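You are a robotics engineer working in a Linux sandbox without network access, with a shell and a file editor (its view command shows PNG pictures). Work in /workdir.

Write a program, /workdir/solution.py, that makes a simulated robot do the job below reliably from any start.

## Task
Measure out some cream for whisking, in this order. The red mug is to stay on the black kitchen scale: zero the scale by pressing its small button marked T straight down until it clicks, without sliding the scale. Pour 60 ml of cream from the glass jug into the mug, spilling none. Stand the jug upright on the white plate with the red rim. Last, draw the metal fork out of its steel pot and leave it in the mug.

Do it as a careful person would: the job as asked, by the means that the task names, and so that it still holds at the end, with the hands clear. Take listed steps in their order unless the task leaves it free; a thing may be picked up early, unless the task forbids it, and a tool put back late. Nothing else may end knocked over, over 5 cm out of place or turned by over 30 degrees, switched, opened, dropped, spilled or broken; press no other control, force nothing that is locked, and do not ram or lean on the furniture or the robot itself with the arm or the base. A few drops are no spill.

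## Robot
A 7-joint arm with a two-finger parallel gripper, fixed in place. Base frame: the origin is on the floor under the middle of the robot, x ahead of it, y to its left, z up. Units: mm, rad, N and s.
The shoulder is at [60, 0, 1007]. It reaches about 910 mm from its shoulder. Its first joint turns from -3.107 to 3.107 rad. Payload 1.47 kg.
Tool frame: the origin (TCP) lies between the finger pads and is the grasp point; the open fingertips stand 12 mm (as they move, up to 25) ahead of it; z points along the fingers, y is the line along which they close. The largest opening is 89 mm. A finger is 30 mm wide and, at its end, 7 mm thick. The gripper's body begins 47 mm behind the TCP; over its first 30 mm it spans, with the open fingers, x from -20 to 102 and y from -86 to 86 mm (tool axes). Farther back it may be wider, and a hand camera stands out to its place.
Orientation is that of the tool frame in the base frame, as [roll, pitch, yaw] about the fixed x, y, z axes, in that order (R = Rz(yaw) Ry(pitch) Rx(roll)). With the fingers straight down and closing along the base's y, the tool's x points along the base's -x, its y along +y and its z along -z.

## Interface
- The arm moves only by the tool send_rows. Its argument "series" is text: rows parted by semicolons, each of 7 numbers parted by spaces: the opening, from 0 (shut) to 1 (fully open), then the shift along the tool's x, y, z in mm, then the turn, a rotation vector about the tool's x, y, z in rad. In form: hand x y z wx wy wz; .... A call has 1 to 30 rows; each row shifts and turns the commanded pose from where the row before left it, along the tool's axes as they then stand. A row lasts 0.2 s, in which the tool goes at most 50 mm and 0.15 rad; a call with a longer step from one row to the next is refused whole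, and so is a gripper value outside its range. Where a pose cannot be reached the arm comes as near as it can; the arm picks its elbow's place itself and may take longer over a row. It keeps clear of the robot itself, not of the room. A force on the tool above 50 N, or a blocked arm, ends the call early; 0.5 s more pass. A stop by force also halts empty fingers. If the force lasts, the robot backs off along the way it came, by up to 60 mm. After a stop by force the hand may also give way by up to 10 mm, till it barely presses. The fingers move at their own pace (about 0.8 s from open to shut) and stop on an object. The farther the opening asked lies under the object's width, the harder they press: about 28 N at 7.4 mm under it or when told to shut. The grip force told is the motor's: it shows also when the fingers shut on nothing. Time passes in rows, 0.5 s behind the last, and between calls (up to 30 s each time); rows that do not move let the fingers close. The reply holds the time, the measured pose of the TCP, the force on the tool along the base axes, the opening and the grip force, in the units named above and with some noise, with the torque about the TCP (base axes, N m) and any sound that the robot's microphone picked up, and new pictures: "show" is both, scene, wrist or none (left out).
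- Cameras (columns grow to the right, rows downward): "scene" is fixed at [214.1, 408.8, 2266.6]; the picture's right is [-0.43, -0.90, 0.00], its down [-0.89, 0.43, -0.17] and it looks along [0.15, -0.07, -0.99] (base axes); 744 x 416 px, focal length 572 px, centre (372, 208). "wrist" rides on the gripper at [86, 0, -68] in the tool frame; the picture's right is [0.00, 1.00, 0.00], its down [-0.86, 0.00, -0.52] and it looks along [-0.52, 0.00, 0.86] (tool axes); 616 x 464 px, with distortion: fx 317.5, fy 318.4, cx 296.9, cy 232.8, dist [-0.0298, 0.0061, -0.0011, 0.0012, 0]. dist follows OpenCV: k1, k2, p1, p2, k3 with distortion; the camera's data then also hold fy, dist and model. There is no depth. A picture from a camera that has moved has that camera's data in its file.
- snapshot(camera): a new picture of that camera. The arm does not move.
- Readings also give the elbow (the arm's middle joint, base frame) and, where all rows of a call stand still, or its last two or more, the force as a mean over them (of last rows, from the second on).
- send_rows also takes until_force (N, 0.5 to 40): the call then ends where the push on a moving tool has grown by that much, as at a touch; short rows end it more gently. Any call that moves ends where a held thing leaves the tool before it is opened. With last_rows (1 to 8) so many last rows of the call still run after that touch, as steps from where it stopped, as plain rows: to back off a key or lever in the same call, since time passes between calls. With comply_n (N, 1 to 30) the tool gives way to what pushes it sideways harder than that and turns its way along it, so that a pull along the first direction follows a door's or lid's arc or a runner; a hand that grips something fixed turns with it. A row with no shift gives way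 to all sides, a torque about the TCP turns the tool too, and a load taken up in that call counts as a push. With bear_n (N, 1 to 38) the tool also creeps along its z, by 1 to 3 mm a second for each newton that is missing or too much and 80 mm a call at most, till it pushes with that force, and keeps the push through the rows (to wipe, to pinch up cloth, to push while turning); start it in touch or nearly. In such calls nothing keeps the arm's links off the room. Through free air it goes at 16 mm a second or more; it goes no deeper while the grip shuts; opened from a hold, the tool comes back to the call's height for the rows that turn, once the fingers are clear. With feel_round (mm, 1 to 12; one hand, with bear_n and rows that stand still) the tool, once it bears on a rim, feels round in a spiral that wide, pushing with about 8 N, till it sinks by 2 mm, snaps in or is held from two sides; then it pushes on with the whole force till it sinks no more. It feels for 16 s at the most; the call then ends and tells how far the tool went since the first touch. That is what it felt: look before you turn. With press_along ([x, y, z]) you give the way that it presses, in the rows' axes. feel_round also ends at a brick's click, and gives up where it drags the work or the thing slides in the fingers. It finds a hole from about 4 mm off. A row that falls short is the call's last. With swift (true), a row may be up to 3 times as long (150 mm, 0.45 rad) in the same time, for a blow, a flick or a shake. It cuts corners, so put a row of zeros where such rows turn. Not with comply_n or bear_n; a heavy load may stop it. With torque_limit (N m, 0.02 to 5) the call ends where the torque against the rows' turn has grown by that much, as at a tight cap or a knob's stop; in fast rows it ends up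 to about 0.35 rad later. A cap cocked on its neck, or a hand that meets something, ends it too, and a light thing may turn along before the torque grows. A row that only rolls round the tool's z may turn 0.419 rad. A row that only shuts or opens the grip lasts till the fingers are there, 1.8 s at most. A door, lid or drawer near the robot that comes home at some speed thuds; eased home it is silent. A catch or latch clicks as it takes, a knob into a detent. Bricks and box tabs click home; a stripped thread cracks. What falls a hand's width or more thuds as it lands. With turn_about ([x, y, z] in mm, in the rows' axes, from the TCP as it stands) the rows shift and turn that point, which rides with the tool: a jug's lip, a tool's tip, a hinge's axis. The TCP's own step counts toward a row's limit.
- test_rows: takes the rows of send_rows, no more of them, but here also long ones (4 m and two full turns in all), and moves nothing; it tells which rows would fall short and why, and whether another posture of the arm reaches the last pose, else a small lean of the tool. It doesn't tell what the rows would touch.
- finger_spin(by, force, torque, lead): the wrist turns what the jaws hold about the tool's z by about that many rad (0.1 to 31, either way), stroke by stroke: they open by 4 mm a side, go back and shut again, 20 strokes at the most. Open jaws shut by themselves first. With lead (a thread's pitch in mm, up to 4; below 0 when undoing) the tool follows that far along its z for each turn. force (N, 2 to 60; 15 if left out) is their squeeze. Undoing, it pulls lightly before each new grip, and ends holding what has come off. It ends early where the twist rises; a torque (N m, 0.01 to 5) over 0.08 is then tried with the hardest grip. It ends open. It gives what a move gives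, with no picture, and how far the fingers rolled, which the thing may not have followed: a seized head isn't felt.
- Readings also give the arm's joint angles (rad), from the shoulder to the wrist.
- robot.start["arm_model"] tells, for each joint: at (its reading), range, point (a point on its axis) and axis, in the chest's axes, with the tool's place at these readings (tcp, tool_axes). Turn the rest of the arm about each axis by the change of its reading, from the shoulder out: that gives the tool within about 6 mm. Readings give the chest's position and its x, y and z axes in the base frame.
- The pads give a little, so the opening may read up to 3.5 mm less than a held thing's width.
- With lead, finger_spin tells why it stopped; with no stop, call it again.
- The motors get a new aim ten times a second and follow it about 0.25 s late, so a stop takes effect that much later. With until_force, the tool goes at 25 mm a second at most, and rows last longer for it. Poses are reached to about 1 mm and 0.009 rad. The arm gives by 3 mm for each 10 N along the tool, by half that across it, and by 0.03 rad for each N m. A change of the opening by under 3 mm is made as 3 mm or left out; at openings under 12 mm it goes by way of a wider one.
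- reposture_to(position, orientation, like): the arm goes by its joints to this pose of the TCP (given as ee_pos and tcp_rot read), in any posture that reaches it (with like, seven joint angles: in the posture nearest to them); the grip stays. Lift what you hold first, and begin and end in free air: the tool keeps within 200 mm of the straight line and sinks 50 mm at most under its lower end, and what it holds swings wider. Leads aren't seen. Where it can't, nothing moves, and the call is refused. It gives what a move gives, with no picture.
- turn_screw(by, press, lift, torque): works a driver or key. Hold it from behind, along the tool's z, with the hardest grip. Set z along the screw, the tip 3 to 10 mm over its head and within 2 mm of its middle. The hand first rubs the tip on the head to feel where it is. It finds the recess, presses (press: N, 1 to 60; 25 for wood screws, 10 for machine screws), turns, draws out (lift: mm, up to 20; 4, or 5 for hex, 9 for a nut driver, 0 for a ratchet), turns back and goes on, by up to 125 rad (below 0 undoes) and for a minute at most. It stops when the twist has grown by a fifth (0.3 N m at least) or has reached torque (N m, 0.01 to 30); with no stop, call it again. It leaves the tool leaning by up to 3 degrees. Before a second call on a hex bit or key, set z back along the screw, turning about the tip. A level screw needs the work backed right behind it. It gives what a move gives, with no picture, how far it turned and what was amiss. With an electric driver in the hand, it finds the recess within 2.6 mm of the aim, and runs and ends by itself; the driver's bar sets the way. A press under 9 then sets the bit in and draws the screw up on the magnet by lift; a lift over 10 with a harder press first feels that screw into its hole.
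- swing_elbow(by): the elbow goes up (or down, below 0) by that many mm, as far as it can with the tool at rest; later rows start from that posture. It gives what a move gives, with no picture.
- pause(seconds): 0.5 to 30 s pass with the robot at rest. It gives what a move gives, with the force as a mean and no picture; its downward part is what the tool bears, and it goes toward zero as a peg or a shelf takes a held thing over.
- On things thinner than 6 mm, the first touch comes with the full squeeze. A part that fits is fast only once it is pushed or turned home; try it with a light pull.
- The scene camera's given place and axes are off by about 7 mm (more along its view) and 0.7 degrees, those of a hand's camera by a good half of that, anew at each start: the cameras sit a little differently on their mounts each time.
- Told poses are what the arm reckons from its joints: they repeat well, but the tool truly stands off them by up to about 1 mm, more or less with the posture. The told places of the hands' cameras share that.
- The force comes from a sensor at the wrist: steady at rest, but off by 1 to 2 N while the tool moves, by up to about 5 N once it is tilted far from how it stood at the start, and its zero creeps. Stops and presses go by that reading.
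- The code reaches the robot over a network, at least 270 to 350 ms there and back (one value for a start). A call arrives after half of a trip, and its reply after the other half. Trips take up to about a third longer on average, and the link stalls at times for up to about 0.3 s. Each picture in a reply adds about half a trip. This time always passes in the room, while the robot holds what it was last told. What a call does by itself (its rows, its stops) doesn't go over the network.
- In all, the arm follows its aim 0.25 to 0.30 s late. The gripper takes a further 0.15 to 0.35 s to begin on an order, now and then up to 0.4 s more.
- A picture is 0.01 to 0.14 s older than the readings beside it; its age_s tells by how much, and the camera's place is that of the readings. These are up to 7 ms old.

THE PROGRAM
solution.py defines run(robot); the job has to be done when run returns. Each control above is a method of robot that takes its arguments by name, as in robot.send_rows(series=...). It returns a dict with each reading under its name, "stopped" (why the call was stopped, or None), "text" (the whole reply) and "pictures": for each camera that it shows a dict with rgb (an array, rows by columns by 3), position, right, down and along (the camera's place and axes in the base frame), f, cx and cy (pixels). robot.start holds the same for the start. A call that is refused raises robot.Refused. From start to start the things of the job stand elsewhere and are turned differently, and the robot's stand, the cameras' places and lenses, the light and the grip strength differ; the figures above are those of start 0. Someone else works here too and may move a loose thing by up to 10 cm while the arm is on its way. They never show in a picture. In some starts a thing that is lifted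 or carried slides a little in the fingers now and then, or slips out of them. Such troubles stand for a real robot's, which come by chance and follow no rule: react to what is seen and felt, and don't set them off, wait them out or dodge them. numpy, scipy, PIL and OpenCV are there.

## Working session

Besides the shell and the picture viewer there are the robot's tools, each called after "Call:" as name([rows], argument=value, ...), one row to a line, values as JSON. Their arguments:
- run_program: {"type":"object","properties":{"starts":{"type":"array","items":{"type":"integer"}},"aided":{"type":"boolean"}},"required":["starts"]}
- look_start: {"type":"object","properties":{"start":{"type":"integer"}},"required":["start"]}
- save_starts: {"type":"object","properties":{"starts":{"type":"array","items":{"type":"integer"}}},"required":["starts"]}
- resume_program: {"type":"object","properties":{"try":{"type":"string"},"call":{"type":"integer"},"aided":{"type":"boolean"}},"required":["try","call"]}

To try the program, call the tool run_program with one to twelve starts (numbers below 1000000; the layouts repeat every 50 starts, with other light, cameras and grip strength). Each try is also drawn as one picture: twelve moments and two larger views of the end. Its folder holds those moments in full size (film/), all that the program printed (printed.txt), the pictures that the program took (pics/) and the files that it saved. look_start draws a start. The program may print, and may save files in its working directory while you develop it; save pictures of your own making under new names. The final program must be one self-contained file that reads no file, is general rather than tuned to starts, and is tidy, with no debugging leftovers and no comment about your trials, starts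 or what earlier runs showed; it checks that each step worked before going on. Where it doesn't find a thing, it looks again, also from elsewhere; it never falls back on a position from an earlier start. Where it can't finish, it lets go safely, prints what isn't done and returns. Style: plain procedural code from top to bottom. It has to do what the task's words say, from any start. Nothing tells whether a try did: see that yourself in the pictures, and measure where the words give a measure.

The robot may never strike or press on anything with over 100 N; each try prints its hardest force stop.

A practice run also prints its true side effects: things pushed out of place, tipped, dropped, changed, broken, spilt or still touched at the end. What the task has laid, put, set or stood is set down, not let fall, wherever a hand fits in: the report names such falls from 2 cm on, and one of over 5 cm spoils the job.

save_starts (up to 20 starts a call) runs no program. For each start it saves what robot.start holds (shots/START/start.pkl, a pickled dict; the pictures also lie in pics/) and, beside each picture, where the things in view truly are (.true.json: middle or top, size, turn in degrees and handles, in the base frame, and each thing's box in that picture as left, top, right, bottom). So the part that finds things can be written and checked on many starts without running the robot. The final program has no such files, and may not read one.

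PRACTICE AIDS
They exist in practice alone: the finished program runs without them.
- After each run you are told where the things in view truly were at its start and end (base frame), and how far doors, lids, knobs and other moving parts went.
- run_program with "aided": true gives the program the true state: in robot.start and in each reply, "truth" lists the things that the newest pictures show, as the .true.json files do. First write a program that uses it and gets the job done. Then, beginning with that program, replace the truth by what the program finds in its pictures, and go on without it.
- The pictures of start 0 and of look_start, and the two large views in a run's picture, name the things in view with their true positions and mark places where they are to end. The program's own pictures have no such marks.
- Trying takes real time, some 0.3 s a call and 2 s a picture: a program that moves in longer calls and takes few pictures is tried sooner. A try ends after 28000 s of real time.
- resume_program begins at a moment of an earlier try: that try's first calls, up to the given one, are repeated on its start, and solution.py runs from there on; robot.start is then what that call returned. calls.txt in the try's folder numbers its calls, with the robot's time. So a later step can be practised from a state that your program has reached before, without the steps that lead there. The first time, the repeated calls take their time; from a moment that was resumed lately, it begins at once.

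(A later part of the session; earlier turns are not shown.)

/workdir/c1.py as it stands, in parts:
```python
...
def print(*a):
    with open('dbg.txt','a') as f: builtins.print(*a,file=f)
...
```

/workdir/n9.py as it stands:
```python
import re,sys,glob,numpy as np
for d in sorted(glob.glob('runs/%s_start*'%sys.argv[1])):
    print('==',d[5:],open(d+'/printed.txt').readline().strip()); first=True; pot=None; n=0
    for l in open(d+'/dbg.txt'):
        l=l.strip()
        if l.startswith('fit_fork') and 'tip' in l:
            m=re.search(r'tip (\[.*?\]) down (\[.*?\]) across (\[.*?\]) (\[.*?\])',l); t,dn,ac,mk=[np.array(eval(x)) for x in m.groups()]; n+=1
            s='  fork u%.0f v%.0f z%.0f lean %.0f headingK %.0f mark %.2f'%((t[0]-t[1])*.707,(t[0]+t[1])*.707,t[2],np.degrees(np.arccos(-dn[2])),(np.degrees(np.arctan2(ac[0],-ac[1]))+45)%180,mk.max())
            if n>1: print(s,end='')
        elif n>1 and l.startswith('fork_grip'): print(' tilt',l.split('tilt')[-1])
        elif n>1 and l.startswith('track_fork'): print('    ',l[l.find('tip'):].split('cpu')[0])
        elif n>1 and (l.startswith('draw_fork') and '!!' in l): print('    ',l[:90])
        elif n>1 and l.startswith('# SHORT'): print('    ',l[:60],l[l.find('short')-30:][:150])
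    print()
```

```bash
cd /workdir && sed -n 800,1200p sol.py
```

```text
        set_jug_down(robot, place[0][2])
        jug = face_handle(robot, place, 60, 35)
        plate = find_plate(look(robot), plate, 130)
        require(plate is not None, "the plate is not to be seen round the jug")
        if np.linalg.norm(level(jug[0] - plate)) < 25:
            return
        lift_jug(robot, jug)
    raise Trouble("the jug does not come to stand in the plate's middle")


# ---------------------------------------------------------------- the fork

def tines_outline():
    """Eight edges of four segments. z runs from the tips, which bend toward -x, to the end of the handle."""
    return np.vstack([chain([[-4, y + 0.6 * side, 1], [0, y + 1.1 * side, 20], [0, y + 1.3 * side, 38]], 2)[:, ::side]
                      for y in (-9.8, -3.3, 3.3, 9.8) for side in (-1, 1)])


def fork_outline():
    half = np.vstack([chain([[0, 0, 39], [0, 12, 39], [0, 12, 57], [0, 4, 57], [0, 3.1, 78]], 2),
                      chain([[0, 3.1, 78], [0, 10.5, 185]], 8),
                      chain([[0, 10.5, 185], [0, 5.5, FORK_LENGTH], [0, 0, FORK_LENGTH]], 1)])
    return np.vstack([tines_outline(), half, half * [1, -1, 1]])


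def leaning(stance, vessel):
    """The pose, from the vessel's foot, of a fork that leans against its rim.

    A stance holds the heading of the touch, the lean outward and sideways, the twist, and small
    allowances outward and upward."""
    bore, floor, top = vessel
    _, outward, sideways, _, wider, higher = np.split(stance, 6, -1)
    out, along, _ = np.moveaxis(yaw(stance[..., 0]), -1, 0)
    up = unit(out * np.tan(outward) + along * np.tan(sideways) + UP)
    inside = np.minimum((top - floor) / up[..., 2:], 2 * bore / np.hypot(up[..., :1], up[..., 1:2]))
    face = unit(np.cross(up, along))
    tip = out * (bore + wider) + UP * (top + higher) + up * (FORK_LENGTH - inside)
    return tip, np.stack([face, np.cross(face, up), -up], -1) @ yaw(stance[..., 3])


def fit_fork(views, vessel):
    """The fork's pose in a vessel, and how well it shows; a view is a picture and the vessel's foot in it."""
    tines, fields = tines_outline(), [edges(np.sqrt(pic["rgb"][..., 1]), 0.2, 0.5) for pic, _ in views]

    def mark(stances):
        """Steel shows lighter or darker than what is behind it, but alike in all four tines."""
        tip, axes = leaning(stances, vessel)
        marks = 0
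        for (pic, foot), field in zip(views, fields):
            rows = support(pic, field, put(tines, foot + tip, axes)).reshape(-1, 8, 4).mean(1)
            face_on = abs((unit(pic["at"] - foot - tip) * axes[..., 0]).sum(-1))
            marks += (abs(rows).mean(-1) - 0.2) * np.minimum(face_on / 0.4, 1)
        end = level(tip + FORK_LENGTH * axes[..., 2])
        at_rest = 1 + 0.3 * np.linalg.norm(level(axes[..., 2]), axis=-1)    # a fork mostly leans as far as it can
        return marks / len(views) * at_rest * (np.linalg.norm(end, axis=-1) < vessel[0] + 2)

    fits = []
    for lean, twist, wider in ((2, 0, -4), (15, 0, -2), (28, 0, -1), (44, 0, -1), (26, 90, -11)):
        stance = np.array([0, lean * DEG, 0, twist * DEG, wider, 3])
        for slack in ([np.pi, 8 * DEG, 6 * DEG, 30 * DEG, 2, 1], [8 * DEG, 6 * DEG, 6 * DEG, np.pi, 3, 4]):
            change, best = search(lambda x: mark(stance + x), slack, 8000, 18)
            stance = stance + change
        fits.append((leaning(stance, vessel), best))
    return max(fits, key=lambda fit: fit[1])


def pot_edges(pic):
    return edges(-np.sqrt(pic["rgb"][..., 1]), 0.6, 1.2)


def find_fork(robot, scale):
    """The foot of the fork's pot, which is known by the size of its dark mouth, and the fork's pose in it."""
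    mouth = ring(43, POT_TOP, 32)
    for offset in ([-40, 20, 480], [-160, 0, 480], [100, 0, 480]):
        pic = overview(robot, scale, offset, 18 * DEG)
        points = grid(scale, (-340, 340), (0, 380), 3.0)
        marks = support(pic, pot_edges(pic), put(mouth, points)).mean(-1)
        pot, mark = slide(pic, pot_edges(pic), mouth, points[np.argmax(marks)], 5)
        if mark < 0.45:
            continue
        views = []
        for shift, pan, ahead in (([60, -130, 370], 110, 18), ([-110, -70, 330], 70, 20), ([0, -25, 360], 90, 0)):
            pic = look_from(robot, beside((pot, scale[1]), shift), scale[1] + pan * DEG, ahead * DEG, 44)
            foot, mark = slide(pic, pot_edges(pic), mouth, pot, 20)
            require(mark > 0.4, "the fork's pot is not where it was")
            views.append((pic, foot))
        (tip, axes), mark = fit_fork(views, POT)
        require(mark > 0.07, "the fork is not to be seen in its pot")
        return foot, foot + tip, axes
    raise Trouble("the fork's pot is not to be seen")


def fork_grip(scale, pot, tip, fork_axes):
    """The tool's pose that takes the fork's head just over the rim, by its edges as far as there is room.

    The hand keeps off the utensils on the right: a fork that leans toward them is taken from the left and
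    by the very fingertips. The hand lies low when it has to reach across the pot."""
    _, across, down = fork_axes.T
    point = tip + down * min((pot[2] + POT_TOP + 29 - tip[2]) / down[2], 22)
    right, away, _ = within((pot, scale[1]), point)
    crowded = right > 38
    middle = scale[1] + 70 * DEG
    askew = -np.pi if crowded else wrap(2 * (np.arctan2(across[0], -across[1]) - middle)) / 2
    least = 60 * DEG if crowded or away > -10 else 25 * DEG
    for heading in middle + np.clip(askew, np.array([-40, -20, 0, 20]) * DEG, 56 * DEG):
        in_line = np.arctan2(down @ yaw(heading)[:, 0], -down[2])
        for tilt in np.arange(max(in_line, least), min(72 * DEG, in_line + 92 * DEG), 2 * DEG):
            _, y, z = hand(heading, tilt).T
            y = unit(y - down * (y @ down))
            x = unit(np.cross(y, z))
            axes = np.column_stack([x, y, np.cross(x, y)])
            if in_reach(point, axes):
                return point - (13 if crowded else 0) * axes[:, 2], axes
    raise Trouble("the fork is out of reach")


def fork_swing(axes):
    """How much steeper than the fingers a fork with these axes hangs."""
    return np.arctan2(-axes[..., 0, 2], axes[..., 2, 2])


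def track_fork(pic):
    """See how the fork sits between the fingers, unless it hangs so steeply that the camera looks along it."""
    require(now["gripper_width"] > 0.8, "the fork has left the grip")
    field, outline = edges(np.sqrt(pic["rgb"][..., 1]), 0.2, either_way=True), fork_outline()
    tip, axes = now["fork"]

    def poses(x):
        return tip + x[..., :3] + [0, 0, 5], Rotation.from_rotvec(x[..., 3:]).as_matrix() @ axes

    def mark(x):
        fork = poses(x)
        return support(pic, field, put(put(outline, *fork), *pic["tool"])).mean(-1) * (fork_swing(fork[1]) < 32 * DEG)

    if fork_swing(axes) < 28 * DEG:
        change, best = search(mark, [12, 3, 18, 3 * DEG, 25 * DEG, 6 * DEG], 10000, 14)
        if best > 0.45:
            now["fork"] = poses(change)


def fork_end(pose):
    tip, axes = now["fork"]
    return pose[0] + pose[1] @ (tip + FORK_LENGTH * axes[:, 2])


def fork_over(place, vessel, height, axes=None):
    """The tool's pose with the fork's end at this height, and what is under the rim in the vessel's middle.

    Unless the tool's axes are given, the fork leans a little less than it would rest: toward the robot, or
    away from it where the wrist would come too near the shoulder."""
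    bore, floor, top = vessel
    lean, swing = np.arctan2(2 * bore - 22, top - floor), fork_swing(now["fork"][1])
    tilt = swing - lean if vessel == MUG and swing > 38 * DEG else min(swing + lean, 86 * DEG)
    for axes in [hand(place[1], tilt + more * DEG) for more in range(0, 30, 2)] if axes is None else [axes]:
        down = axes @ now["fork"][1][:, 2]
        end = place[0] + height * UP + level(down) / -down[2] * max(top - height, 0) / 2
        point = end - fork_end((np.zeros(3), axes))
        if in_reach(point, axes):
            break
    return point, axes


def stand_fork(robot, place, vessel):
    """Lower the fork till its end meets the vessel's floor, let go and draw back; False if it meets the rim."""
    _, floor, top = vessel

    def height():
        return (fork_end(tool()) - place[0])[2]

    require(now["gripper_width"] > 0.8, "the fork has left the grip")
    stages = np.clip(height(), floor + 20, 90), floor + 20
    steer(robot, [fork_over(place, vessel, stage) for stage in stages], 0, mm=6, rad=0.06, until_force=6)
    if now["gripper_width"] > 0.8 and height() > top - 25:
        return False
    for _ in range(2):
        if now["gripper_width"] > 0.8 and height() > floor + 4:
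            steer(robot, [fork_over(place, vessel, floor - 10)], 0, mm=1.5, until_force=3.5)
    fingers_to(robot, 45)
    point, axes = tool()
    steer(robot, [(point - 70 * axes[:, 2] + 20 * UP, axes)], 45, mm=15)
    return True


def draw_fork(robot, scale, choosy):
    """Take the fork by its head and draw it out of the pot; gives the hand's heading.

    While choosy, a fork that is held flat or has slid is stood back in the pot, to be taken anew."""
    pot, tip, fork_axes = find_fork(robot, scale)
    point, axes = fork_grip(scale, pot, tip, fork_axes)
    opening = 22 + 22 * abs(axes[:, 1] @ fork_axes[:, 1])
    move(robot, [(point - 50 * axes[:, 2], axes)], opening, mm=30)
    approach(robot, (point, axes), opening, slack=10, force=4)
    point, axes = tool()
    require(0.8 < fingers_to(robot, 0) < 30, "the fingers missed the fork")
    now["fork"] = (tip - point) @ axes * [1, 0, 1], axes.T @ fork_axes

    # The fork is first brought to lean toward the robot, so that the hand rises clear of what hangs on the wall.
    place = pot, scale[1] + 118 * DEG
    height = (fork_end((point, axes)) - pot)[2]
    turn = Rotation.from_matrix(axes.T @ fork_over(place, POT, height)[1]).as_rotvec()
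    move(robot, [fork_over(place, POT, height + 24 * share, axes @ Rotation.from_rotvec(turn * share).as_matrix())
                 for share in (0.25, 0.5, 0.75, 1)], 0, mm=10, rad=0.06)
    near = beside(place, [-18, 0, 0]), place[1]
    well_held = now["gripper_width"] > 15 or not choosy
    if well_held:
        move(robot, [fork_over(near, POT, max(height + 24, 110))], 0, mm=12, rad=0.06)
        track_fork(look(robot))
        well_held = now["fork"][0] @ now["fork"][1][:, 2] < 11 or not choosy
    if not well_held:
        stand_fork(robot, place, POT)
        raise Trouble("the fork was badly held and is back in its pot")
    move(robot, [fork_over(near, POT, stage) for stage in (140, POT_TOP + 30)], 0, mm=14, rad=0.06)
    return place[1]


def put_fork_in_mug(robot, mug, heading):
    """Carry the fork over the mug, see where both now are, and stand the one in the other."""
    track_fork(look(robot))
    point, axes = tool()
    way = [(point + max(mug[2] + POT_TOP + 25 - fork_end((point, axes))[2], 0) * UP, axes)]
    for _ in range(3):
        above = fork_over((mug, heading), MUG, POT_TOP + 20)
        require(steer(robot, way + [above], 0, mm=25, rad=0.08), "the hand was stopped on its way")
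        if not arrived(above):
            straighten_arm(robot, above)        # a wrist that is bent backward shortens the reach
        pic, way = look(robot), []
        track_fork(pic)
        seen = find_mug(pic, mug)
        mug = mug if seen is None else seen
        move(robot, [fork_over((mug, heading), MUG, MUG_TOP + 20)], 0, mm=15, rad=0.08)
        if stand_fork(robot, (mug, heading), MUG):
            return
    raise Trouble("the fork does not go into the mug")


def fork_is_in_mug(robot, scale, grams):
    """Whether the scale bears the fork on top of the cream, and the fork is seen leaning in the mug."""
    scale, mug, pic = survey_scale(robot, scale)
    if weigh(robot, scale)[0] < grams + 25:
        return False, mug
    if fit_fork([(pic, mug)], MUG)[1] > 0.32:
        return True, mug
    pic = look_from(robot, beside((mug, scale[1]), [-150, -70, 370]), scale[1] + 70 * DEG, 15 * DEG)
    return fit_fork([(pic, mug)], MUG)[1] > 0.32, mug


# ---------------------------------------------------------------- the job

def let_go_safely(robot):
    """Set down whatever is still in the hand, open the fingers and draw back."""
    if now["gripper_force"] > 10 and now["gripper_width"] > 6 and now["jug_from"]:
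        foot, _ = held(tool(), now["slip"])
        if np.linalg.norm(level(foot - now["jug_from"][0])) > 35:
            steer(robot, carry_way(now["jug_from"]), 0, mm=18, rad=0.06)
        set_jug_down(robot, now["jug_from"][0][2])
        return
    if now["gripper_force"] > 10 and now["gripper_width"] > 0.8:
        point, axes = tool()
        steer(robot, [(point - 200 * UP, axes)], 0, mm=4, until_force=4)
    now["jug_from"] = None
    opening = max(now["gripper_width"], 40)
    fingers_to(robot, opening)
    point, axes = tool()
    steer(robot, [(point - 50 * axes[:, 2], axes)], opening, mm=15)


def run(robot):
    now.update(robot.start, camera_shift=np.zeros(3), slip=np.zeros(4), jug_from=None, first_tilt=45 * DEG)
    point, axes = tool()
    wrist = camera(robot.start["pictures"]["wrist"])
    now.update(camera_at=(wrist["at"] - point) @ axes, camera_axes=axes.T @ wrist["axes"])

    to_do = ["zero the scale", "pour the cream", "stand the jug on the plate", "put the fork in the mug"]
    scale, grams = None, 0
    for attempt in range(10):
        try:
            scale = scale or find_scale(robot)
            if "zero the scale" in to_do:
                scale = zero_scale(robot, scale)
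                to_do.remove("zero the scale")
            if "stand the jug on the plate" in to_do:
                plate = survey_plate(robot, scale)
                scale, mug, _ = survey_scale(robot, scale)
                jug = find_jug(robot, scale, plate)
                if "pour the cream" in to_do:
                    take_jug(robot, scale, jug)
                    grams = pour_cream(robot, scale, mug)
                    require(grams >= WANTED - 2, "only %d g were poured" % grams)
                    print("Poured %d g of cream." % grams)
                    to_do.remove("pour the cream")
                    stand_jug_on_plate(robot, scale, plate)
                elif np.linalg.norm(level(jug[0] - plate)) > 25:
                    take_jug(robot, scale, jug)
                    stand_jug_on_plate(robot, scale, plate)
                to_do.remove("stand the jug on the plate")
            done, mug = fork_is_in_mug(robot, scale, grams)
            if not done:
                put_fork_in_mug(robot, mug, draw_fork(robot, scale, choosy=attempt < 5))
                require(fork_is_in_mug(robot, scale, grams)[0], "the fork is not in the mug")
            print("All done.")
            return
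        except (Trouble, robot.Refused) as trouble:
            print("While trying to %s: %s." % (to_do[0], trouble))
        try:
            let_go_safely(robot)
        except (Trouble, robot.Refused) as trouble:
            print("While letting go: %s." % trouble)
    print("Not done: %s." % ", ".join(to_do))
```

```bash
cd /workdir && awk 'length>120' sol.py | wc -l; python -m pyflakes sol.py 2>&1 | head; python n9.py 033 2>&1 | head -120; ls runs | tail -30
```

```text
0
python3.13: No module named pyflakes
== 033_start12 beta -18
  fork u51 v-17 z180 lean 24 headingK 162 mark 0.33 tilt  64
     draw_fork t100 p13 -> !! Trouble the fork was badly held and is back in its pot  cpu8.1
  fork u8 v-39 z194 lean 18 headingK 26 mark 0.21 tilt  47
     tip [9.6, 0.0, -13.8] swing 34
     tip [9.6, 0.0, -13.8] swing 34
     tip [9.6, 0.0, -13.8] swing 34
  fork u43 v-80 z182 lean 41 headingK 127 mark 0.91
== 033_start14 beta -20
  fork u47 v-21 z190 lean 22 headingK 157 mark 0.31 tilt  63
     draw_fork t105 p13 -> !! Trouble the fork was badly held and is back in its pot  cpu8.7
  fork u8 v-45 z189 lean 24 headingK 41 mark 0.12 tilt  32
     tip [4.3, -0.1, -5.9] swing 13 [0.73] 
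     tip [3.6, -0.3, -4.6] swing 13 [0.63] 
     tip [7.2, -0.4, -8.4] swing 14 [0.72] 
  fork u42 v-86 z181 lean 41 headingK 129 mark 0.90
== 033_start25 beta 15
  fork u42 v11 z190 lean 23 headingK 146 mark 0.15 tilt  64
     draw_fork t80 p13 -> !! Trouble the fingers' way is blocked  cpu7.8
  fork u43 v11 z191 lean 22 headingK 145 mark 0.18 tilt  61
     draw_fork t130 p17 -> !! Trouble the fork was badly held and is back in its pot  cpu8.9
  fork u0 v-38 z202 lean 14 headingK 24 mark 0.20 tilt  43
     tip [10.2, 0.0, -19.6] swing 29
     tip [10.2, 0.0, -19.6] swing 29
     tip [10.2, 0.0, -19.6] swing 29
  fork u40 v-78 z181 lean 35 headingK 129 mark 0.86
== 033_start28 beta -15
  fork u50 v-18 z183 lean 26 headingK 161 mark 0.35 tilt  63
     draw_fork t103 p13 -> !! Trouble the fork was badly held and is back in its pot  cpu9.4
  fork u5 v-40 z193 lean 20 headingK 22 mark 0.26 tilt  46
     tip [7.2, -0.0, -12.9] swing 28
     tip [7.2, -0.0, -12.9] swing 28
     tip [7.2, -0.0, -12.9] swing 28
  fork u36 v-84 z182 lean 41 headingK 116 mark 0.92
== 033_start34 beta 10
  fork u52 v15 z184 lean 24 headingK 16 mark 0.32 tilt  60
     draw_fork t99 p13 -> !! Trouble the fork was badly held and is back in its pot  cpu7.4
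  fork u0 v-37 z203 lean 16 headingK 21 mark 0.26 tilt  55
     tip [12.9, -0.0, -16.9] swing 39
     tip [12.9, -0.0, -16.9] swing 39
     tip [12.9, -0.0, -16.9] swing 39
  fork u-42 v77 z182 lean 40 headingK 115 mark 0.89
== 033_start37 beta 0
  fork u54 v-2 z181 lean 27 headingK 180 mark 0.32 tilt  62
     draw_fork t103 p13 -> !! Trouble the fork was badly held and is back in its pot  cpu8.0
  fork u5 v-46 z202 lean 16 headingK 22 mark 0.20 tilt  40
     tip [6.6, 0.8, -7.0] swing 29 [0.6] 
     tip [6.6, 0.8, -7.0] swing 29
     tip [6.6, 0.8, -7.0] swing 29
  fork u36 v-84 z182 lean 41 headingK 116 mark 0.91
== 033_start6 beta -10
  fork u49 v-14 z186 lean 26 headingK 161 mark 0.31 tilt  62
     draw_fork t101 p13 -> !! Trouble the fork was badly held and is back in its pot  cpu8.3
  fork u7 v-40 z193 lean 20 headingK 22 mark 0.20 tilt  36
     draw_fork t152 p17 -> !! Trouble the fork was badly held and is back in its pot  cpu9.7
  fork u20 v-24 z208 lean 0 headingK 31 mark 0.30 tilt  55
     tip [19.1, 0.0, -10.9] swing 58
     tip [19.1, 0.0, -10.9] swing 58
     # SHORT 84 [466.9, 556.3, 1199.0] elbow: [241.0, 167.1, 1173 (row 6: the arm is stretched; short by 3.0 mm and 0.035 rad) | joints allow a turn about the tool's z of: [0.698, -5.411] | chest position: [-0.1, -0.
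     # SHORT 85 [465.3, 554.7, 1198.3] elbow: [239.0, 167.7, 1175 (row 1: the arm is stretched; short by 12.0 mm and 0.105 rad) | joints allow a turn about the tool's z of: [0.698, -5.411] | chest position: [-0.1, -0
  fork u71 v5 z202 lean 36 headingK 27 mark 0.01     draw_fork t224 p27 -> !! Trouble the fork is not to be seen in its pot  cpu9.8

== 033_start9 beta 0
  fork u54 v4 z181 lean 28 headingK 178 mark 0.24 tilt  62
     draw_fork t106 p13 -> !! Trouble the fork was badly held and is back in its pot  cpu7.9
  fork u8 v-44 z199 lean 16 headingK 29 mark 0.25 tilt  38
     tip [9.1, -1.0, -8.9] swing 30 [0.69] 
     tip [9.1, -1.0, -8.9] swing 30
     tip [9.1, -1.0, -8.9] swing 30
  fork u39 v-84 z182 lean 41 headingK 115 mark 0.90
031_start13
031_start15
031_start17
031_start3
031_start34
031_start35
031_start36
031_start5
031_start8
031_start9
032_start10
032_start12
032_start13
032_start17
032_start3
032_start31
032_start35
032_start36
032_start38
032_start39
032_start5
032_start7
033_start12
033_start14
033_start25
033_start28
033_start34
033_start37
033_start6
033_start9
```

```bash
cd /workdir && cat mk.sh; cat dbg.py; cat g9.py; diff sol_v5.py sol.py
```

```text
#!/bin/bash
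cd /workdir; cat sol.py dbg.py > solution.py; python -c "import solution" && echo built


# ======== development logging
import functools, time as _time, traceback as _tb
_depth=[0]; _marks=[]; _npic=[0]
def _log(*a):
    with open('dbg.txt','a') as f: print(*a,file=f)
def _s(x):
    if isinstance(x,dict): return 'pic'
    if isinstance(x,np.ndarray): return str(np.round(x,1).tolist()) if x.size<=4 else 'M'
    if isinstance(x,(tuple,list)): return '('+','.join(_s(y) for y in x[:4])+')'
    if isinstance(x,(float,np.floating)): return '%.3f'%x
    return str(x)
def _wrap(name):
    fn=globals()[name]
    @functools.wraps(fn)
    def w(*a,**k):
        _depth[0]+=1; t0=_time.process_time(); n0=len(_marks)
        try:
            r=fn(*a,**k); out=_s(r); return r
        except BaseException as e:
            out='!! %s %s'%(type(e).__name__,e)
            if not isinstance(e,Trouble): out+=_tb.format_exc()
            raise
        finally:
            _depth[0]-=1; m=_marks[n0:]; del _marks[n0:]
            if name=='spot_scale': m=sorted(m)[-2:]
            if name=='track_fork': out+=' tip %s swing %.0f'%(_s(now['fork'][0]),fork_swing(now['fork'][1])/DEG)
            if name=='fit_fork' and not out.startswith('!!'): out='tip %s down %s across %s'%(r[0][0].round().tolist(),r[0][1][:,2].round(2).tolist(),r[0][1][:,1].round(2).tolist()); m=m[1::2]
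            if name=='fork_grip' and not out.startswith('!!'): out+=' tilt %.0f'%np.degrees(np.arccos(-r[1][2,2]))
            if name=='track_jug': out+=' slip '+_s(now['slip']/[1,1,1,DEG])
            _log(' '*_depth[0]+'%s t%.0f p%d ->'%(name,now['time_s'],_npic[0]),out,m or '','cpu%.1f'%(_time.process_time()-t0) if _time.process_time()-t0>0.5 else '')
    globals()[name]=w
for _n in '''calibrate_camera spot_scale read_display find_scale survey_scale find_button zero_scale find_plate spot_jug fit_handle find_jug turn_jug track_jug face_handle lift_jug take_jug carry_way find_mug set_jug_down dose pour_cream stand_jug_on_plate fit_fork find_fork track_fork fork_grip stand_fork fork_is_in_mug draw_fork put_fork_in_mug let_go_safely'''.split():
    if _n in globals(): _wrap(_n)
_search=search
def search(*a,**k):
    r=_search(*a,**k); _marks.append(round(float(r[1]),2)); return r
class _Robot:
    def __init__(s,r): s.r=r; s.start=r.start; s.Refused=r.Refused; s.n=0
    def __getattr__(s,name):
        def call(**k):
            try: r=getattr(s.r,name)(**k)
            except s.Refused as e: _log(' '*_depth[0]+'# REFUSED',name,e); raise
            s.n+=1
            if r.get('time_s',0)>600: raise _Cut()
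            if r.get('pictures'): _npic[0]+=1
            if name!='snapshot':
                with open('calls_dbg.txt','a') as f: print(s.n,name,r['time_s'],r['ee_pos'],r['force'],r['wrist_torque'],r['gripper_width'],r['gripper_force'],np.round(r['joint angles'],1),r.get('elbow'),r.get('heard'),r['stopped'],file=f)
                if r['stopped'] or r.get('heard'): _log(' '*_depth[0]+'# call',s.n,r['ee_pos'],r['force'],r.get('heard') or '',(r['stopped'] or '')[:70])
                if 'short' in r['text']: _log(' '*_depth[0]+'# SHORT',s.n,r['ee_pos'],r['text'][r['text'].find('elbow'):][:330].replace('\n',' | '))
            return r
        return call
_run=run
class _Cut(BaseException): pass
def run(robot):
    try: _run(_Robot(robot))
    except _Cut: print('CUT')
import sys,dev
tab={}
for a in sys.argv[1:]:
    n,b=a.split(':'); tab[tuple(float(round(x)) for x in dev.load(int(n)%50)['ee_pos'])]=int(b)
d='''
def misplace(robot,scale,beta):
    pot,tip,fa=find_fork(robot,scale)
    down=fa[:,2]; point=tip+down*8
    _,y,z=hand(scale[1]+120*DEG,70*DEG).T; y=unit(y-down*(y@down)); x=unit(np.cross(y,z)); axes=np.column_stack([x,y,np.cross(x,y)])
    move(robot,[(point-50*axes[:,2],axes)],44,mm=30); approach(robot,(point,axes),44,10,4); point,axes=tool(); fingers_to(robot,0)
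    now["fork"]=(tip-point)@axes*[1,0,1],axes.T@fa
    sw=fork_swing(now["fork"][1]); out=yaw(scale[1]+beta*DEG)[:,0]
    goal=Rotation.from_rotvec(np.cross(UP,out)*17*DEG).as_matrix()@hand(scale[1]+(118 if beta<-22 else 45)*DEG,sw)
    turn=Rotation.from_matrix(axes.T@goal).as_rotvec(); way=[]
    for share in (.25,.5,.75,1):
        a=axes@Rotation.from_rotvec(turn*share).as_matrix(); way.append(fork_over((pot,0),POT,10+22*share,a))
    steer(robot,way,0,mm=10,rad=0.06)
    p,a=tool(); end=pot-30*out+14*UP
    steer(robot,[(p+end-fork_end((p,a)),a)],0,mm=5,until_force=4); fingers_to(robot,36)
    p,a=tool(); steer(robot,[(p-60*a[:,2]+20*UP,a)],36,mm=12)
def run(robot):
    now.update(robot.start, camera_shift=np.zeros(3), slip=np.zeros(4), jug_from=None, first_tilt=45 * DEG)
    point, axes = tool()
    beta=min(TAB.items(),key=lambda kv:np.linalg.norm(np.array(kv[0])-point))[1]
    wrist = camera(robot.start["pictures"]["wrist"])
    now.update(camera_at=(wrist["at"] - point) @ axes, camera_axes=axes.T @ wrist["axes"])
    scale=find_scale(robot)
    scale,mug,_=survey_scale(robot,scale)
    grams=weigh(robot,scale)[0]
    misplace(robot,scale,beta); print("beta",beta)
    for attempt in range(5):
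        try:
            put_fork_in_mug(robot, mug, draw_fork(robot, scale, choosy=attempt < 3))
            require(fork_is_in_mug(robot, scale, grams)[0], "the fork is not in the mug")
            print("All done."); return
        except (Trouble, robot.Refused) as trouble:
            print(trouble)
        let_go_safely(robot)
'''
open('solution.py','w').write(open('sol.py').read()+'TAB=%r\n'%tab+d+open('dbg.py').read().replace('>600','>230'))
244a245,249
> def arrived(pose):
>     point, axes = tool()
>     return np.linalg.norm(point - pose[0]) < 12 and Rotation.from_matrix(axes.T @ pose[1]).magnitude() < 0.08
> 
> 
248,250c253
<     point, axes = tool()
<     astray = Rotation.from_matrix(axes.T @ way[-1][1]).magnitude()
<     require(np.linalg.norm(point - way[-1][0]) < 12 and astray < 0.08, "a pose is out of reach")
---
>     require(arrived(way[-1]), "a pose is out of reach")
892c895,896
<     The hand keeps off the utensils on the right, and lies low when it has to reach across the pot."""
---
>     The hand keeps off the utensils on the right: a fork that leans toward them is taken from the left and
>     by the very fingertips. The hand lies low when it has to reach across the pot."""
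894a899,900
>     right, away, _ = within((pot, scale[1]), point)
>     crowded = right > 38
896,897c902,903
<     askew = wrap(2 * (np.arctan2(across[0], -across[1]) - middle)) / 2
<     least = 25 * DEG if within((pot, scale[1]), point)[1] < -10 else 60 * DEG
---
>     askew = -np.pi if crowded else wrap(2 * (np.arctan2(across[0], -across[1]) - middle)) / 2
>     least = 60 * DEG if crowded or away > -10 else 25 * DEG
906c912
<                 return point, axes
---
>                 return point - (13 if crowded else 0) * axes[:, 2], axes
983,984c989,991
<     move(robot, [(point - 50 * axes[:, 2], axes)], 44, mm=30)
<     approach(robot, (point, axes), 44, slack=10, force=4)
---
>     opening = 22 + 22 * abs(axes[:, 1] @ fork_axes[:, 1])
>     move(robot, [(point - 50 * axes[:, 2], axes)], opening, mm=30)
>     approach(robot, (point, axes), opening, slack=10, force=4)
1014c1021,1024
<         move(robot, way + [fork_over((mug, heading), MUG, POT_TOP + 20)], 0, mm=25, rad=0.08)
---
>         above = fork_over((mug, heading), MUG, POT_TOP + 20)
>         require(steer(robot, way + [above], 0, mm=25, rad=0.08), "the hand was stopped on its way")
>         if not arrived(above):
>             straighten_arm(robot, above)        # a wrist that is bent backward shortens the reach
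```

```bash
cd /workdir && ./mk.sh && ls runs | sed 's/.*start//' | sort -n | uniq | tr '\n' ' '; python - <<'E'
import ast,re
src=open('/workdir/sol.py').read()
t=ast.parse(src)
names=[n.name for n in t.body if isinstance(n,(ast.FunctionDef,ast.ClassDef))]
for n in t.body:
    if isinstance(n,ast.Assign):
        for x in ast.walk(n.targets[0]):
            if isinstance(x,ast.Name): names.append(x.id)
for n in names:
    if len(re.findall(r'\b'+n+r'\b',src))<2: print('unused',n)
for f in t.body:
    if isinstance(f,ast.FunctionDef):
        st={x.id for x in ast.walk(f) if isinstance(x,ast.Name) and isinstance(x.ctx,ast.Store)}|{a.arg for a in f.args.args}
        ld={x.id for x in ast.walk(f) if isinstance(x,ast.Name) and isinstance(x.ctx,ast.Load)}
        if st-ld-{'_'}: print(f.name,st-ld-{'_'})
E
```

```text
built
0 1 2 3 4 5 6 7 8 9 10 11 12 13 14 15 16 17 18 19 20 21 22 23 24 25 26 27 28 29 30 31 32 33 34 35 36 37 38 39 53 54 55 56 57 58 63 64 65 66 74 75 81 84 85 86 87 88 89 unused run
```

Call:
run_program(starts=[100,102,109,111,112,117,118,120,122,126,128,133])

```text
start 100: the program ran to its end; ended at 290 s after 179 calls; force stops 0; side effects: none; picture: runs/034_start100/film.png
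truly, at the start (base frame, mm): kitchen scale tare button middle [374.0, 240.0, 889.0], slid to -0.0 (shut 0.0, open 2.0); cream jug middle [313.0, 547.0, 935.0], turned -37.0 degrees; mug middle [422.0, 365.0, 934.0], turned 45.0 degrees; dessert plate middle [621.0, 225.0, 882.0], turned -1.0 degrees; fork middle [516.0, 578.0, 964.0], turned -101.0 degrees; kitchen scale middle [396.0, 339.0, 879.0], turned -45.0 degrees; wooden spoon middle [597.0, 478.0, 1028.0], turned -16.0 degrees
truly, at the end (base frame, mm): kitchen scale tare button middle [374.0, 240.0, 889.0], slid to -0.0 (shut 0.0, open 2.0); cream jug middle [598.0, 227.0, 943.0], turned 177.0 degrees; mug middle [422.0, 365.0, 934.0], turned 45.0 degrees; dessert plate middle [621.0, 225.0, 882.0], turned -1.0 degrees; fork middle [400.0, 324.0, 973.0], turned -108.0 degrees; kitchen scale middle [396.0, 339.0, 879.0], turned -45.0 degrees; wooden spoon middle [597.0, 478.0, 1028.0], turned 117.0 degrees; wooden spatula middle [603.0, 518.0, 1029.0], turned 65.0 degrees; utensil pot middle [587.0, 488.0, 955.0], turned -45.0 degrees; dishwasher program dial middle [249.0, 220.0, 752.0], turned to 0.0 degrees (shut 0.0, open 240.0); utensil pot middle [516.0, 587.0, 945.0], turned -45.0 degrees
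truly, parts that move: kitchen scale tare button slides from 0 (shut) to 2 (open) mm: -0 at the start, -0 to 1.4 on the way, -0 at the end; dishwasher program dial turns from 0 (shut) to 240 (open) degrees: 0 at the start, 0 to 0 on the way, 0 at the end
Poured 60 g of cream.
All done.

start 102: the program ran to its end; ended at 276 s after 175 calls; force stops 0; side effects: none; picture: runs/034_start102/film.png
truly, at the start (base frame, mm): kitchen scale tare button middle [374.0, 240.0, 889.0], slid to -0.0 (shut 0.0, open 2.0); cream jug middle [192.0, 456.0, 935.0], turned 145.0 degrees; mug middle [422.0, 366.0, 934.0], turned 45.0 degrees; dessert plate middle [643.0, 204.0, 882.0], turned -27.0 degrees; fork middle [516.0, 578.0, 964.0], turned -101.0 degrees; kitchen scale middle [396.0, 339.0, 879.0], turned -45.0 degrees
truly, at the end (base frame, mm): kitchen scale tare button middle [374.0, 240.0, 889.0], slid to -0.0 (shut 0.0, open 2.0); cream jug middle [617.0, 208.0, 943.0], turned 170.0 degrees; mug middle [422.0, 366.0, 934.0], turned 45.0 degrees; dessert plate middle [643.0, 204.0, 882.0], turned -27.0 degrees; fork middle [399.0, 325.0, 973.0], turned -108.0 degrees; kitchen scale middle [396.0, 339.0, 879.0], turned -45.0 degrees; wooden spoon middle [597.0, 478.0, 1028.0], turned 120.0 degrees; wooden spatula middle [603.0, 518.0, 1029.0], turned 65.0 degrees; utensil pot middle [587.0, 488.0, 955.0], turned -45.0 degrees; utensil pot middle [516.0, 587.0, 945.0], turned -45.0 degrees
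truly, parts that move: kitchen scale tare button slides from 0 (shut) to 2 (open) mm: -0 at the start, -0 to 1.5 on the way, -0 at the end
Poured 60 g of cream.
All done.

start 109: the program ran to its end; ended at 279 s after 172 calls; force stops 0; side effects: none; picture: runs/034_start109/film.png
truly, at the start (base frame, mm): kitchen scale tare button middle [445.0, 240.0, 889.0], slid to -0.0 (shut 0.0, open 2.0); cream jug middle [373.0, 512.0, 935.0], turned -103.0 degrees; mug middle [493.0, 365.0, 934.0], turned 45.0 degrees; dessert plate middle [550.0, 117.0, 882.0], turned 53.0 degrees; fork middle [586.0, 578.0, 964.0], turned -101.0 degrees; kitchen scale middle [467.0, 339.0, 879.0], turned -45.0 degrees
truly, at the end (base frame, mm): kitchen scale tare button middle [445.0, 240.0, 889.0], slid to -0.0 (shut 0.0, open 2.0); cream jug middle [533.0, 131.0, 943.0], turned 146.0 degrees; mug middle [493.0, 365.0, 934.0], turned 45.0 degrees; dessert plate middle [550.0, 117.0, 882.0], turned 53.0 degrees; fork middle [470.0, 324.0, 973.0], turned -107.0 degrees; kitchen scale middle [467.0, 339.0, 879.0], turned -45.0 degrees; wooden spoon middle [668.0, 478.0, 1028.0], turned 120.0 degrees; wooden spatula middle [673.0, 518.0, 1029.0], turned 65.0 degrees; utensil pot middle [658.0, 488.0, 955.0], turned -45.0 degrees; utensil pot middle [587.0, 587.0, 945.0], turned -45.0 degrees
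truly, parts that move: kitchen scale tare button slides from 0 (shut) to 2 (open) mm: -0 at the start, -0 to 1.4 on the way, -0 at the end
Poured 61 g of cream.
All done.

start 111: the program ran to its end; ended at 274 s after 172 calls; force stops 0; side effects: none; picture: runs/034_start111/film.png
truly, at the start (base frame, mm): kitchen scale tare button middle [374.0, 240.0, 889.0], slid to -0.0 (shut 0.0, open 2.0); cream jug middle [223.0, 482.0, 935.0], turned -76.0 degrees; mug middle [422.0, 365.0, 934.0], turned 45.0 degrees; dessert plate middle [559.0, 117.0, 882.0], turned -82.0 degrees; fork middle [516.0, 578.0, 964.0], turned -101.0 degrees; kitchen scale middle [396.0, 339.0, 879.0], turned -45.0 degrees
truly, at the end (base frame, mm): kitchen scale tare button middle [374.0, 240.0, 889.0], slid to -0.0 (shut 0.0, open 2.0); cream jug middle [539.0, 126.0, 943.0], turned 154.0 degrees; mug middle [422.0, 365.0, 934.0], turned 45.0 degrees; dessert plate middle [559.0, 117.0, 882.0], turned -82.0 degrees; fork middle [399.0, 324.0, 973.0], turned -108.0 degrees; kitchen scale middle [396.0, 339.0, 879.0], turned -45.0 degrees; wooden spoon middle [597.0, 478.0, 1028.0], turned 120.0 degrees; wooden spatula middle [603.0, 518.0, 1029.0], turned 65.0 degrees; utensil pot middle [587.0, 488.0, 955.0], turned -45.0 degrees; utensil pot middle [516.0, 587.0, 945.0], turned -45.0 degrees
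truly, parts that move: kitchen scale tare button slides from 0 (shut) to 2 (open) mm: -0 at the start, -0 to 1.4 on the way, -0 at the end
Poured 59 g of cream.
All done.

start 112: the program ran to its end; ended at 341 s after 204 calls; force stops 0; side effects: none; picture: runs/034_start112/film.png
truly, at the start (base frame, mm): kitchen scale tare button middle [409.0, 275.0, 889.0], slid to -0.0 (shut 0.0, open 2.0); cream jug middle [185.0, 443.0, 935.0], turned -20.0 degrees; mug middle [458.0, 401.0, 934.0], turned 45.0 degrees; dessert plate middle [608.0, 245.0, 882.0], turned 128.0 degrees; fork middle [551.0, 613.0, 964.0], turned -101.0 degrees; kitchen scale middle [431.0, 375.0, 879.0], turned -45.0 degrees
truly, at the end (base frame, mm): kitchen scale tare button middle [409.0, 275.0, 889.0], slid to -0.0 (shut 0.0, open 2.0); cream jug middle [586.0, 250.0, 943.0], turned 174.0 degrees; mug middle [458.0, 401.0, 934.0], turned 45.0 degrees; dessert plate middle [608.0, 245.0, 882.0], turned 128.0 degrees; fork middle [434.0, 360.0, 973.0], turned -109.0 degrees; kitchen scale middle [431.0, 375.0, 879.0], turned -45.0 degrees; wooden spoon middle [633.0, 513.0, 1028.0], turned 120.0 degrees; wooden spatula middle [638.0, 553.0, 1029.0], turned 65.0 degrees; utensil pot middle [622.0, 523.0, 955.0], turned -45.0 degrees; utensil pot middle [552.0, 622.0, 945.0], turned -45.0 degrees
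truly, parts that move: kitchen scale tare button slides from 0 (shut) to 2 (open) mm: -0 at the start, -0 to 1.4 on the way, -0 at the end; dishwasher program dial turns from 0 (shut) to 240 (open) degrees: 0 at the start, 0 to 0 on the way, 0 at the end
While trying to pour the cream: the jug has slid in the fingers.
Poured 61 g of cream.
All done.

start 117: the program ran to its end; ended at 296 s after 179 calls; force stops 0; side effects: none; picture: runs/034_start117/film.png
truly, at the start (base frame, mm): kitchen scale tare button middle [409.0, 204.0, 889.0], slid to -0.0 (shut 0.0, open 2.0); cream jug middle [336.0, 516.0, 935.0], turned 2.0 degrees; mug middle [458.0, 330.0, 934.0], turned 45.0 degrees; dessert plate middle [552.0, 88.0, 882.0], turned 114.0 degrees; fork middle [551.0, 543.0, 964.0], turned -101.0 degrees; kitchen scale middle [431.0, 304.0, 879.0], turned -45.0 degrees
truly, at the end (base frame, mm): kitchen scale tare button middle [409.0, 204.0, 889.0], slid to -0.0 (shut 0.0, open 2.0); cream jug middle [525.0, 103.0, 943.0], turned 151.0 degrees; mug middle [458.0, 330.0, 934.0], turned 45.0 degrees; dessert plate middle [552.0, 88.0, 882.0], turned 114.0 degrees; fork middle [436.0, 288.0, 973.0], turned -107.0 degrees; kitchen scale middle [431.0, 304.0, 879.0], turned -45.0 degrees; wooden spoon middle [633.0, 442.0, 1028.0], turned 120.0 degrees; wooden spatula middle [638.0, 482.0, 1029.0], turned 65.0 degrees; utensil pot middle [622.0, 452.0, 955.0], turned -45.0 degrees; utensil pot middle [552.0, 551.0, 945.0], turned -45.0 degrees
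truly, parts that move: kitchen scale tare button slides from 0 (shut) to 2 (open) mm: -0 at the start, -0 to 1.4 on the way, -0 at the end
Poured 60 g of cream.
All done.

start 118: the program ran to its end; ended at 260 s after 173 calls; force stops 0; side effects: none; picture: runs/034_start118/film.png
truly, at the start (base frame, mm): kitchen scale tare button middle [409.0, 204.0, 889.0], slid to -0.0 (shut 0.0, open 2.0); cream jug middle [240.0, 490.0, 935.0], turned -173.0 degrees; mug middle [458.0, 330.0, 934.0], turned 45.0 degrees; dessert plate middle [592.0, 71.0, 882.0], turned 56.0 degrees; fork middle [551.0, 543.0, 964.0], turned -101.0 degrees; kitchen scale middle [431.0, 304.0, 879.0], turned -45.0 degrees
truly, at the end (base frame, mm): kitchen scale tare button middle [409.0, 204.0, 889.0], slid to -0.0 (shut 0.0, open 2.0); cream jug middle [573.0, 82.0, 943.0], turned 152.0 degrees; mug middle [458.0, 330.0, 934.0], turned 45.0 degrees; dessert plate middle [592.0, 71.0, 882.0], turned 56.0 degrees; fork middle [435.0, 289.0, 973.0], turned -108.0 degrees; kitchen scale middle [431.0, 304.0, 879.0], turned -45.0 degrees; wooden spoon middle [633.0, 442.0, 1028.0], turned 120.0 degrees; wooden spatula middle [638.0, 482.0, 1029.0], turned 65.0 degrees; utensil pot middle [622.0, 452.0, 955.0], turned -45.0 degrees; utensil pot middle [552.0, 551.0, 945.0], turned -45.0 degrees
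truly, parts that move: kitchen scale tare button slides from 0 (shut) to 2 (open) mm: -0 at the start, -0 to 1.5 on the way, -0 at the end
Poured 60 g of cream.
All done.

start 120: the program ran to its end; ended at 279 s after 167 calls; force stops 0; side effects: none; picture: runs/034_start120/film.png
truly, at the start (base frame, mm): kitchen scale tare button middle [374.0, 169.0, 889.0], slid to -0.0 (shut 0.0, open 2.0); cream jug middle [168.0, 373.0, 935.0], turned -86.0 degrees; mug middle [422.0, 295.0, 934.0], turned 45.0 degrees; dessert plate middle [537.0, 124.0, 882.0], turned 49.0 degrees; fork middle [516.0, 507.0, 964.0], turned -101.0 degrees; kitchen scale middle [396.0, 269.0, 879.0], turned -45.0 degrees
truly, at the end (base frame, mm): kitchen scale tare button middle [374.0, 169.0, 889.0], slid to -0.0 (shut 0.0, open 2.0); cream jug middle [515.0, 128.0, 943.0], turned 169.0 degrees; mug middle [422.0, 295.0, 934.0], turned 45.0 degrees; dessert plate middle [537.0, 124.0, 882.0], turned 49.0 degrees; fork middle [399.0, 254.0, 973.0], turned -108.0 degrees; kitchen scale middle [396.0, 269.0, 879.0], turned -45.0 degrees; wooden spoon middle [597.0, 407.0, 1028.0], turned 120.0 degrees; wooden spatula middle [603.0, 447.0, 1029.0], turned 65.0 degrees; utensil pot middle [587.0, 417.0, 955.0], turned -45.0 degrees; utensil pot middle [516.0, 516.0, 945.0], turned -45.0 degrees
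truly, parts that move: kitchen scale tare button slides from 0 (shut) to 2 (open) mm: -0 at the start, -0 to 1.5 on the way, -0 at the end
Poured 59 g of cream.
All done.

start 122: the program ran to its end; ended at 343 s after 198 calls; force stops 0; side effects: none; picture: runs/034_start122/film.png
truly, at the start (base frame, mm): kitchen scale tare button middle [374.0, 240.0, 889.0], slid to -0.0 (shut 0.0, open 2.0); cream jug middle [268.0, 570.0, 935.0], turned -180.0 degrees; mug middle [422.0, 365.0, 934.0], turned 45.0 degrees; dessert plate middle [476.0, 95.0, 882.0], turned -46.0 degrees; fork middle [516.0, 578.0, 964.0], turned -101.0 degrees; kitchen scale middle [396.0, 339.0, 879.0], turned -45.0 degrees
truly, at the end (base frame, mm): kitchen scale tare button middle [374.0, 240.0, 889.0], slid to -0.0 (shut 0.0, open 2.0); cream jug middle [457.0, 107.0, 943.0], turned 140.0 degrees; mug middle [422.0, 365.0, 934.0], turned 45.0 degrees; dessert plate middle [476.0, 95.0, 882.0], turned -46.0 degrees; fork middle [400.0, 324.0, 973.0], turned -109.0 degrees; kitchen scale middle [396.0, 339.0, 879.0], turned -45.0 degrees; wooden spoon middle [597.0, 478.0, 1028.0], turned 122.0 degrees; utensil pot middle [587.0, 488.0, 955.0], turned -45.0 degrees; wooden spatula middle [603.0, 518.0, 1029.0], turned 65.0 degrees; utensil pot middle [517.0, 587.0, 945.0], turned -46.0 degrees
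truly, parts that move: kitchen scale tare button slides from 0 (shut) to 2 (open) mm: -0 at the start, -0 to 1.5 on the way, -0 at the end
Poured 59 g of cream.
While trying to put the fork in the mug: the fork was badly held and is back in its pot.
All done.

start 126: the program ran to its end; ended at 601 s after 386 calls; force stops 0; side effects: cream jug tipped; spilled 169 ml or g; spilled 169 ml, and the words allow no drop; cream jug was dropped, not set down; something was spilt; picture: runs/034_start126/film.png
truly, at the start (base frame, mm): kitchen scale tare button middle [339.0, 275.0, 889.0], slid to -0.0 (shut 0.0, open 2.0); cream jug middle [136.0, 471.0, 935.0], turned 58.0 degrees; mug middle [387.0, 401.0, 934.0], turned 45.0 degrees; dessert plate middle [581.0, 233.0, 882.0], turned -63.0 degrees; fork middle [480.0, 613.0, 964.0], turned -101.0 degrees; kitchen scale middle [361.0, 375.0, 879.0], turned -45.0 degrees
truly, at the end (base frame, mm): kitchen scale tare button middle [339.0, 275.0, 889.0], slid to -0.0 (shut 0.0, open 2.0); cream jug middle [206.0, 534.0, 904.0], turned 110.0 degrees; mug middle [387.0, 401.0, 934.0], turned 45.0 degrees; dessert plate middle [581.0, 233.0, 882.0], turned -63.0 degrees; fork middle [480.0, 613.0, 964.0], turned -101.0 degrees; kitchen scale middle [361.0, 375.0, 879.0], turned -45.0 degrees; wooden spoon middle [562.0, 513.0, 1028.0], turned -16.0 degrees; wooden spatula middle [567.0, 553.0, 1029.0], turned 65.0 degrees; utensil pot middle [552.0, 523.0, 955.0], turned -45.0 degrees; utensil pot middle [481.0, 622.0, 945.0], turned -45.0 degrees
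truly, parts that move: kitchen scale tare button slides from 0 (shut) to 2 (open) mm: -0 at the start, -0 to 1.3 on the way, -0 at the end
Poured 61 g of cream.
While trying to stand the jug on the plate: the hand was stopped on its way.
While trying to stand the jug on the plate: the jug is not to be seen.
While trying to stand the jug on the plate: the jug is not to be seen.
While trying to stand the jug on the plate: the jug is not to be seen.
While trying to stand the jug on the plate: the jug is not to be seen.
While trying to stand the jug on the plate: the jug is not to be seen.
While trying to stand the jug on the plate: the jug is not to be seen.
While trying to stand the jug on the plate: the jug is not to be seen.
CUT

start 128: the program ran to its end; ended at 288 s after 171 calls; force stops 0; side effects: none; picture: runs/034_start128/film.png
truly, at the start (base frame, mm): kitchen scale tare button middle [409.0, 275.0, 889.0], slid to -0.0 (shut 0.0, open 2.0); cream jug middle [362.0, 610.0, 935.0], turned 50.0 degrees; mug middle [457.0, 401.0, 934.0], turned 45.0 degrees; dessert plate middle [517.0, 135.0, 882.0], turned 41.0 degrees; fork middle [551.0, 614.0, 964.0], turned -101.0 degrees; kitchen scale middle [431.0, 375.0, 879.0], turned -45.0 degrees
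truly, at the end (base frame, mm): kitchen scale tare button middle [409.0, 275.0, 889.0], slid to -0.0 (shut 0.0, open 2.0); cream jug middle [499.0, 147.0, 943.0], turned 142.0 degrees; mug middle [457.0, 401.0, 934.0], turned 45.0 degrees; dessert plate middle [517.0, 135.0, 882.0], turned 41.0 degrees; fork middle [435.0, 360.0, 973.0], turned -109.0 degrees; kitchen scale middle [431.0, 375.0, 879.0], turned -45.0 degrees; wooden spoon middle [632.0, 513.0, 1028.0], turned 120.0 degrees; wooden spatula middle [638.0, 553.0, 1029.0], turned 65.0 degrees; utensil pot middle [622.0, 523.0, 955.0], turned -45.0 degrees; utensil pot middle [552.0, 622.0, 945.0], turned -45.0 degrees
truly, parts that move: kitchen scale tare button slides from 0 (shut) to 2 (open) mm: -0 at the start, -0 to 1.4 on the way, -0 at the end
Poured 59 g of cream.
All done.

start 133: the program ran to its end; ended at 284 s after 182 calls; force stops 0; side effects: none; picture: runs/034_start133/film.png
truly, at the start (base frame, mm): kitchen scale tare button middle [339.0, 275.0, 889.0], slid to -0.0 (shut 0.0, open 2.0); cream jug middle [156.0, 482.0, 935.0], turned -84.0 degrees; mug middle [387.0, 401.0, 934.0], turned 45.0 degrees; dessert plate middle [489.0, 151.0, 882.0], turned 90.0 degrees; fork middle [480.0, 613.0, 964.0], turned -101.0 degrees; kitchen scale middle [361.0, 375.0, 879.0], turned -45.0 degrees
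truly, at the end (base frame, mm): kitchen scale tare button middle [339.0, 275.0, 889.0], slid to -0.0 (shut 0.0, open 2.0); cream jug middle [471.0, 160.0, 943.0], turned 150.0 degrees; mug middle [387.0, 401.0, 934.0], turned 45.0 degrees; dessert plate middle [489.0, 151.0, 882.0], turned 90.0 degrees; fork middle [367.0, 359.0, 973.0], turned -106.0 degrees; kitchen scale middle [361.0, 375.0, 879.0], turned -45.0 degrees; wooden spoon middle [562.0, 513.0, 1028.0], turned 120.0 degrees; wooden spatula middle [567.0, 553.0, 1029.0], turned 65.0 degrees; utensil pot middle [552.0, 523.0, 955.0], turned -45.0 degrees; utensil pot middle [481.0, 622.0, 945.0], turned -45.0 degrees
truly, parts that move: kitchen scale tare button slides from 0 (shut) to 2 (open) mm: -0 at the start, -0 to 1.4 on the way, -0 at the end
Poured 60 g of cream.
All done.
```

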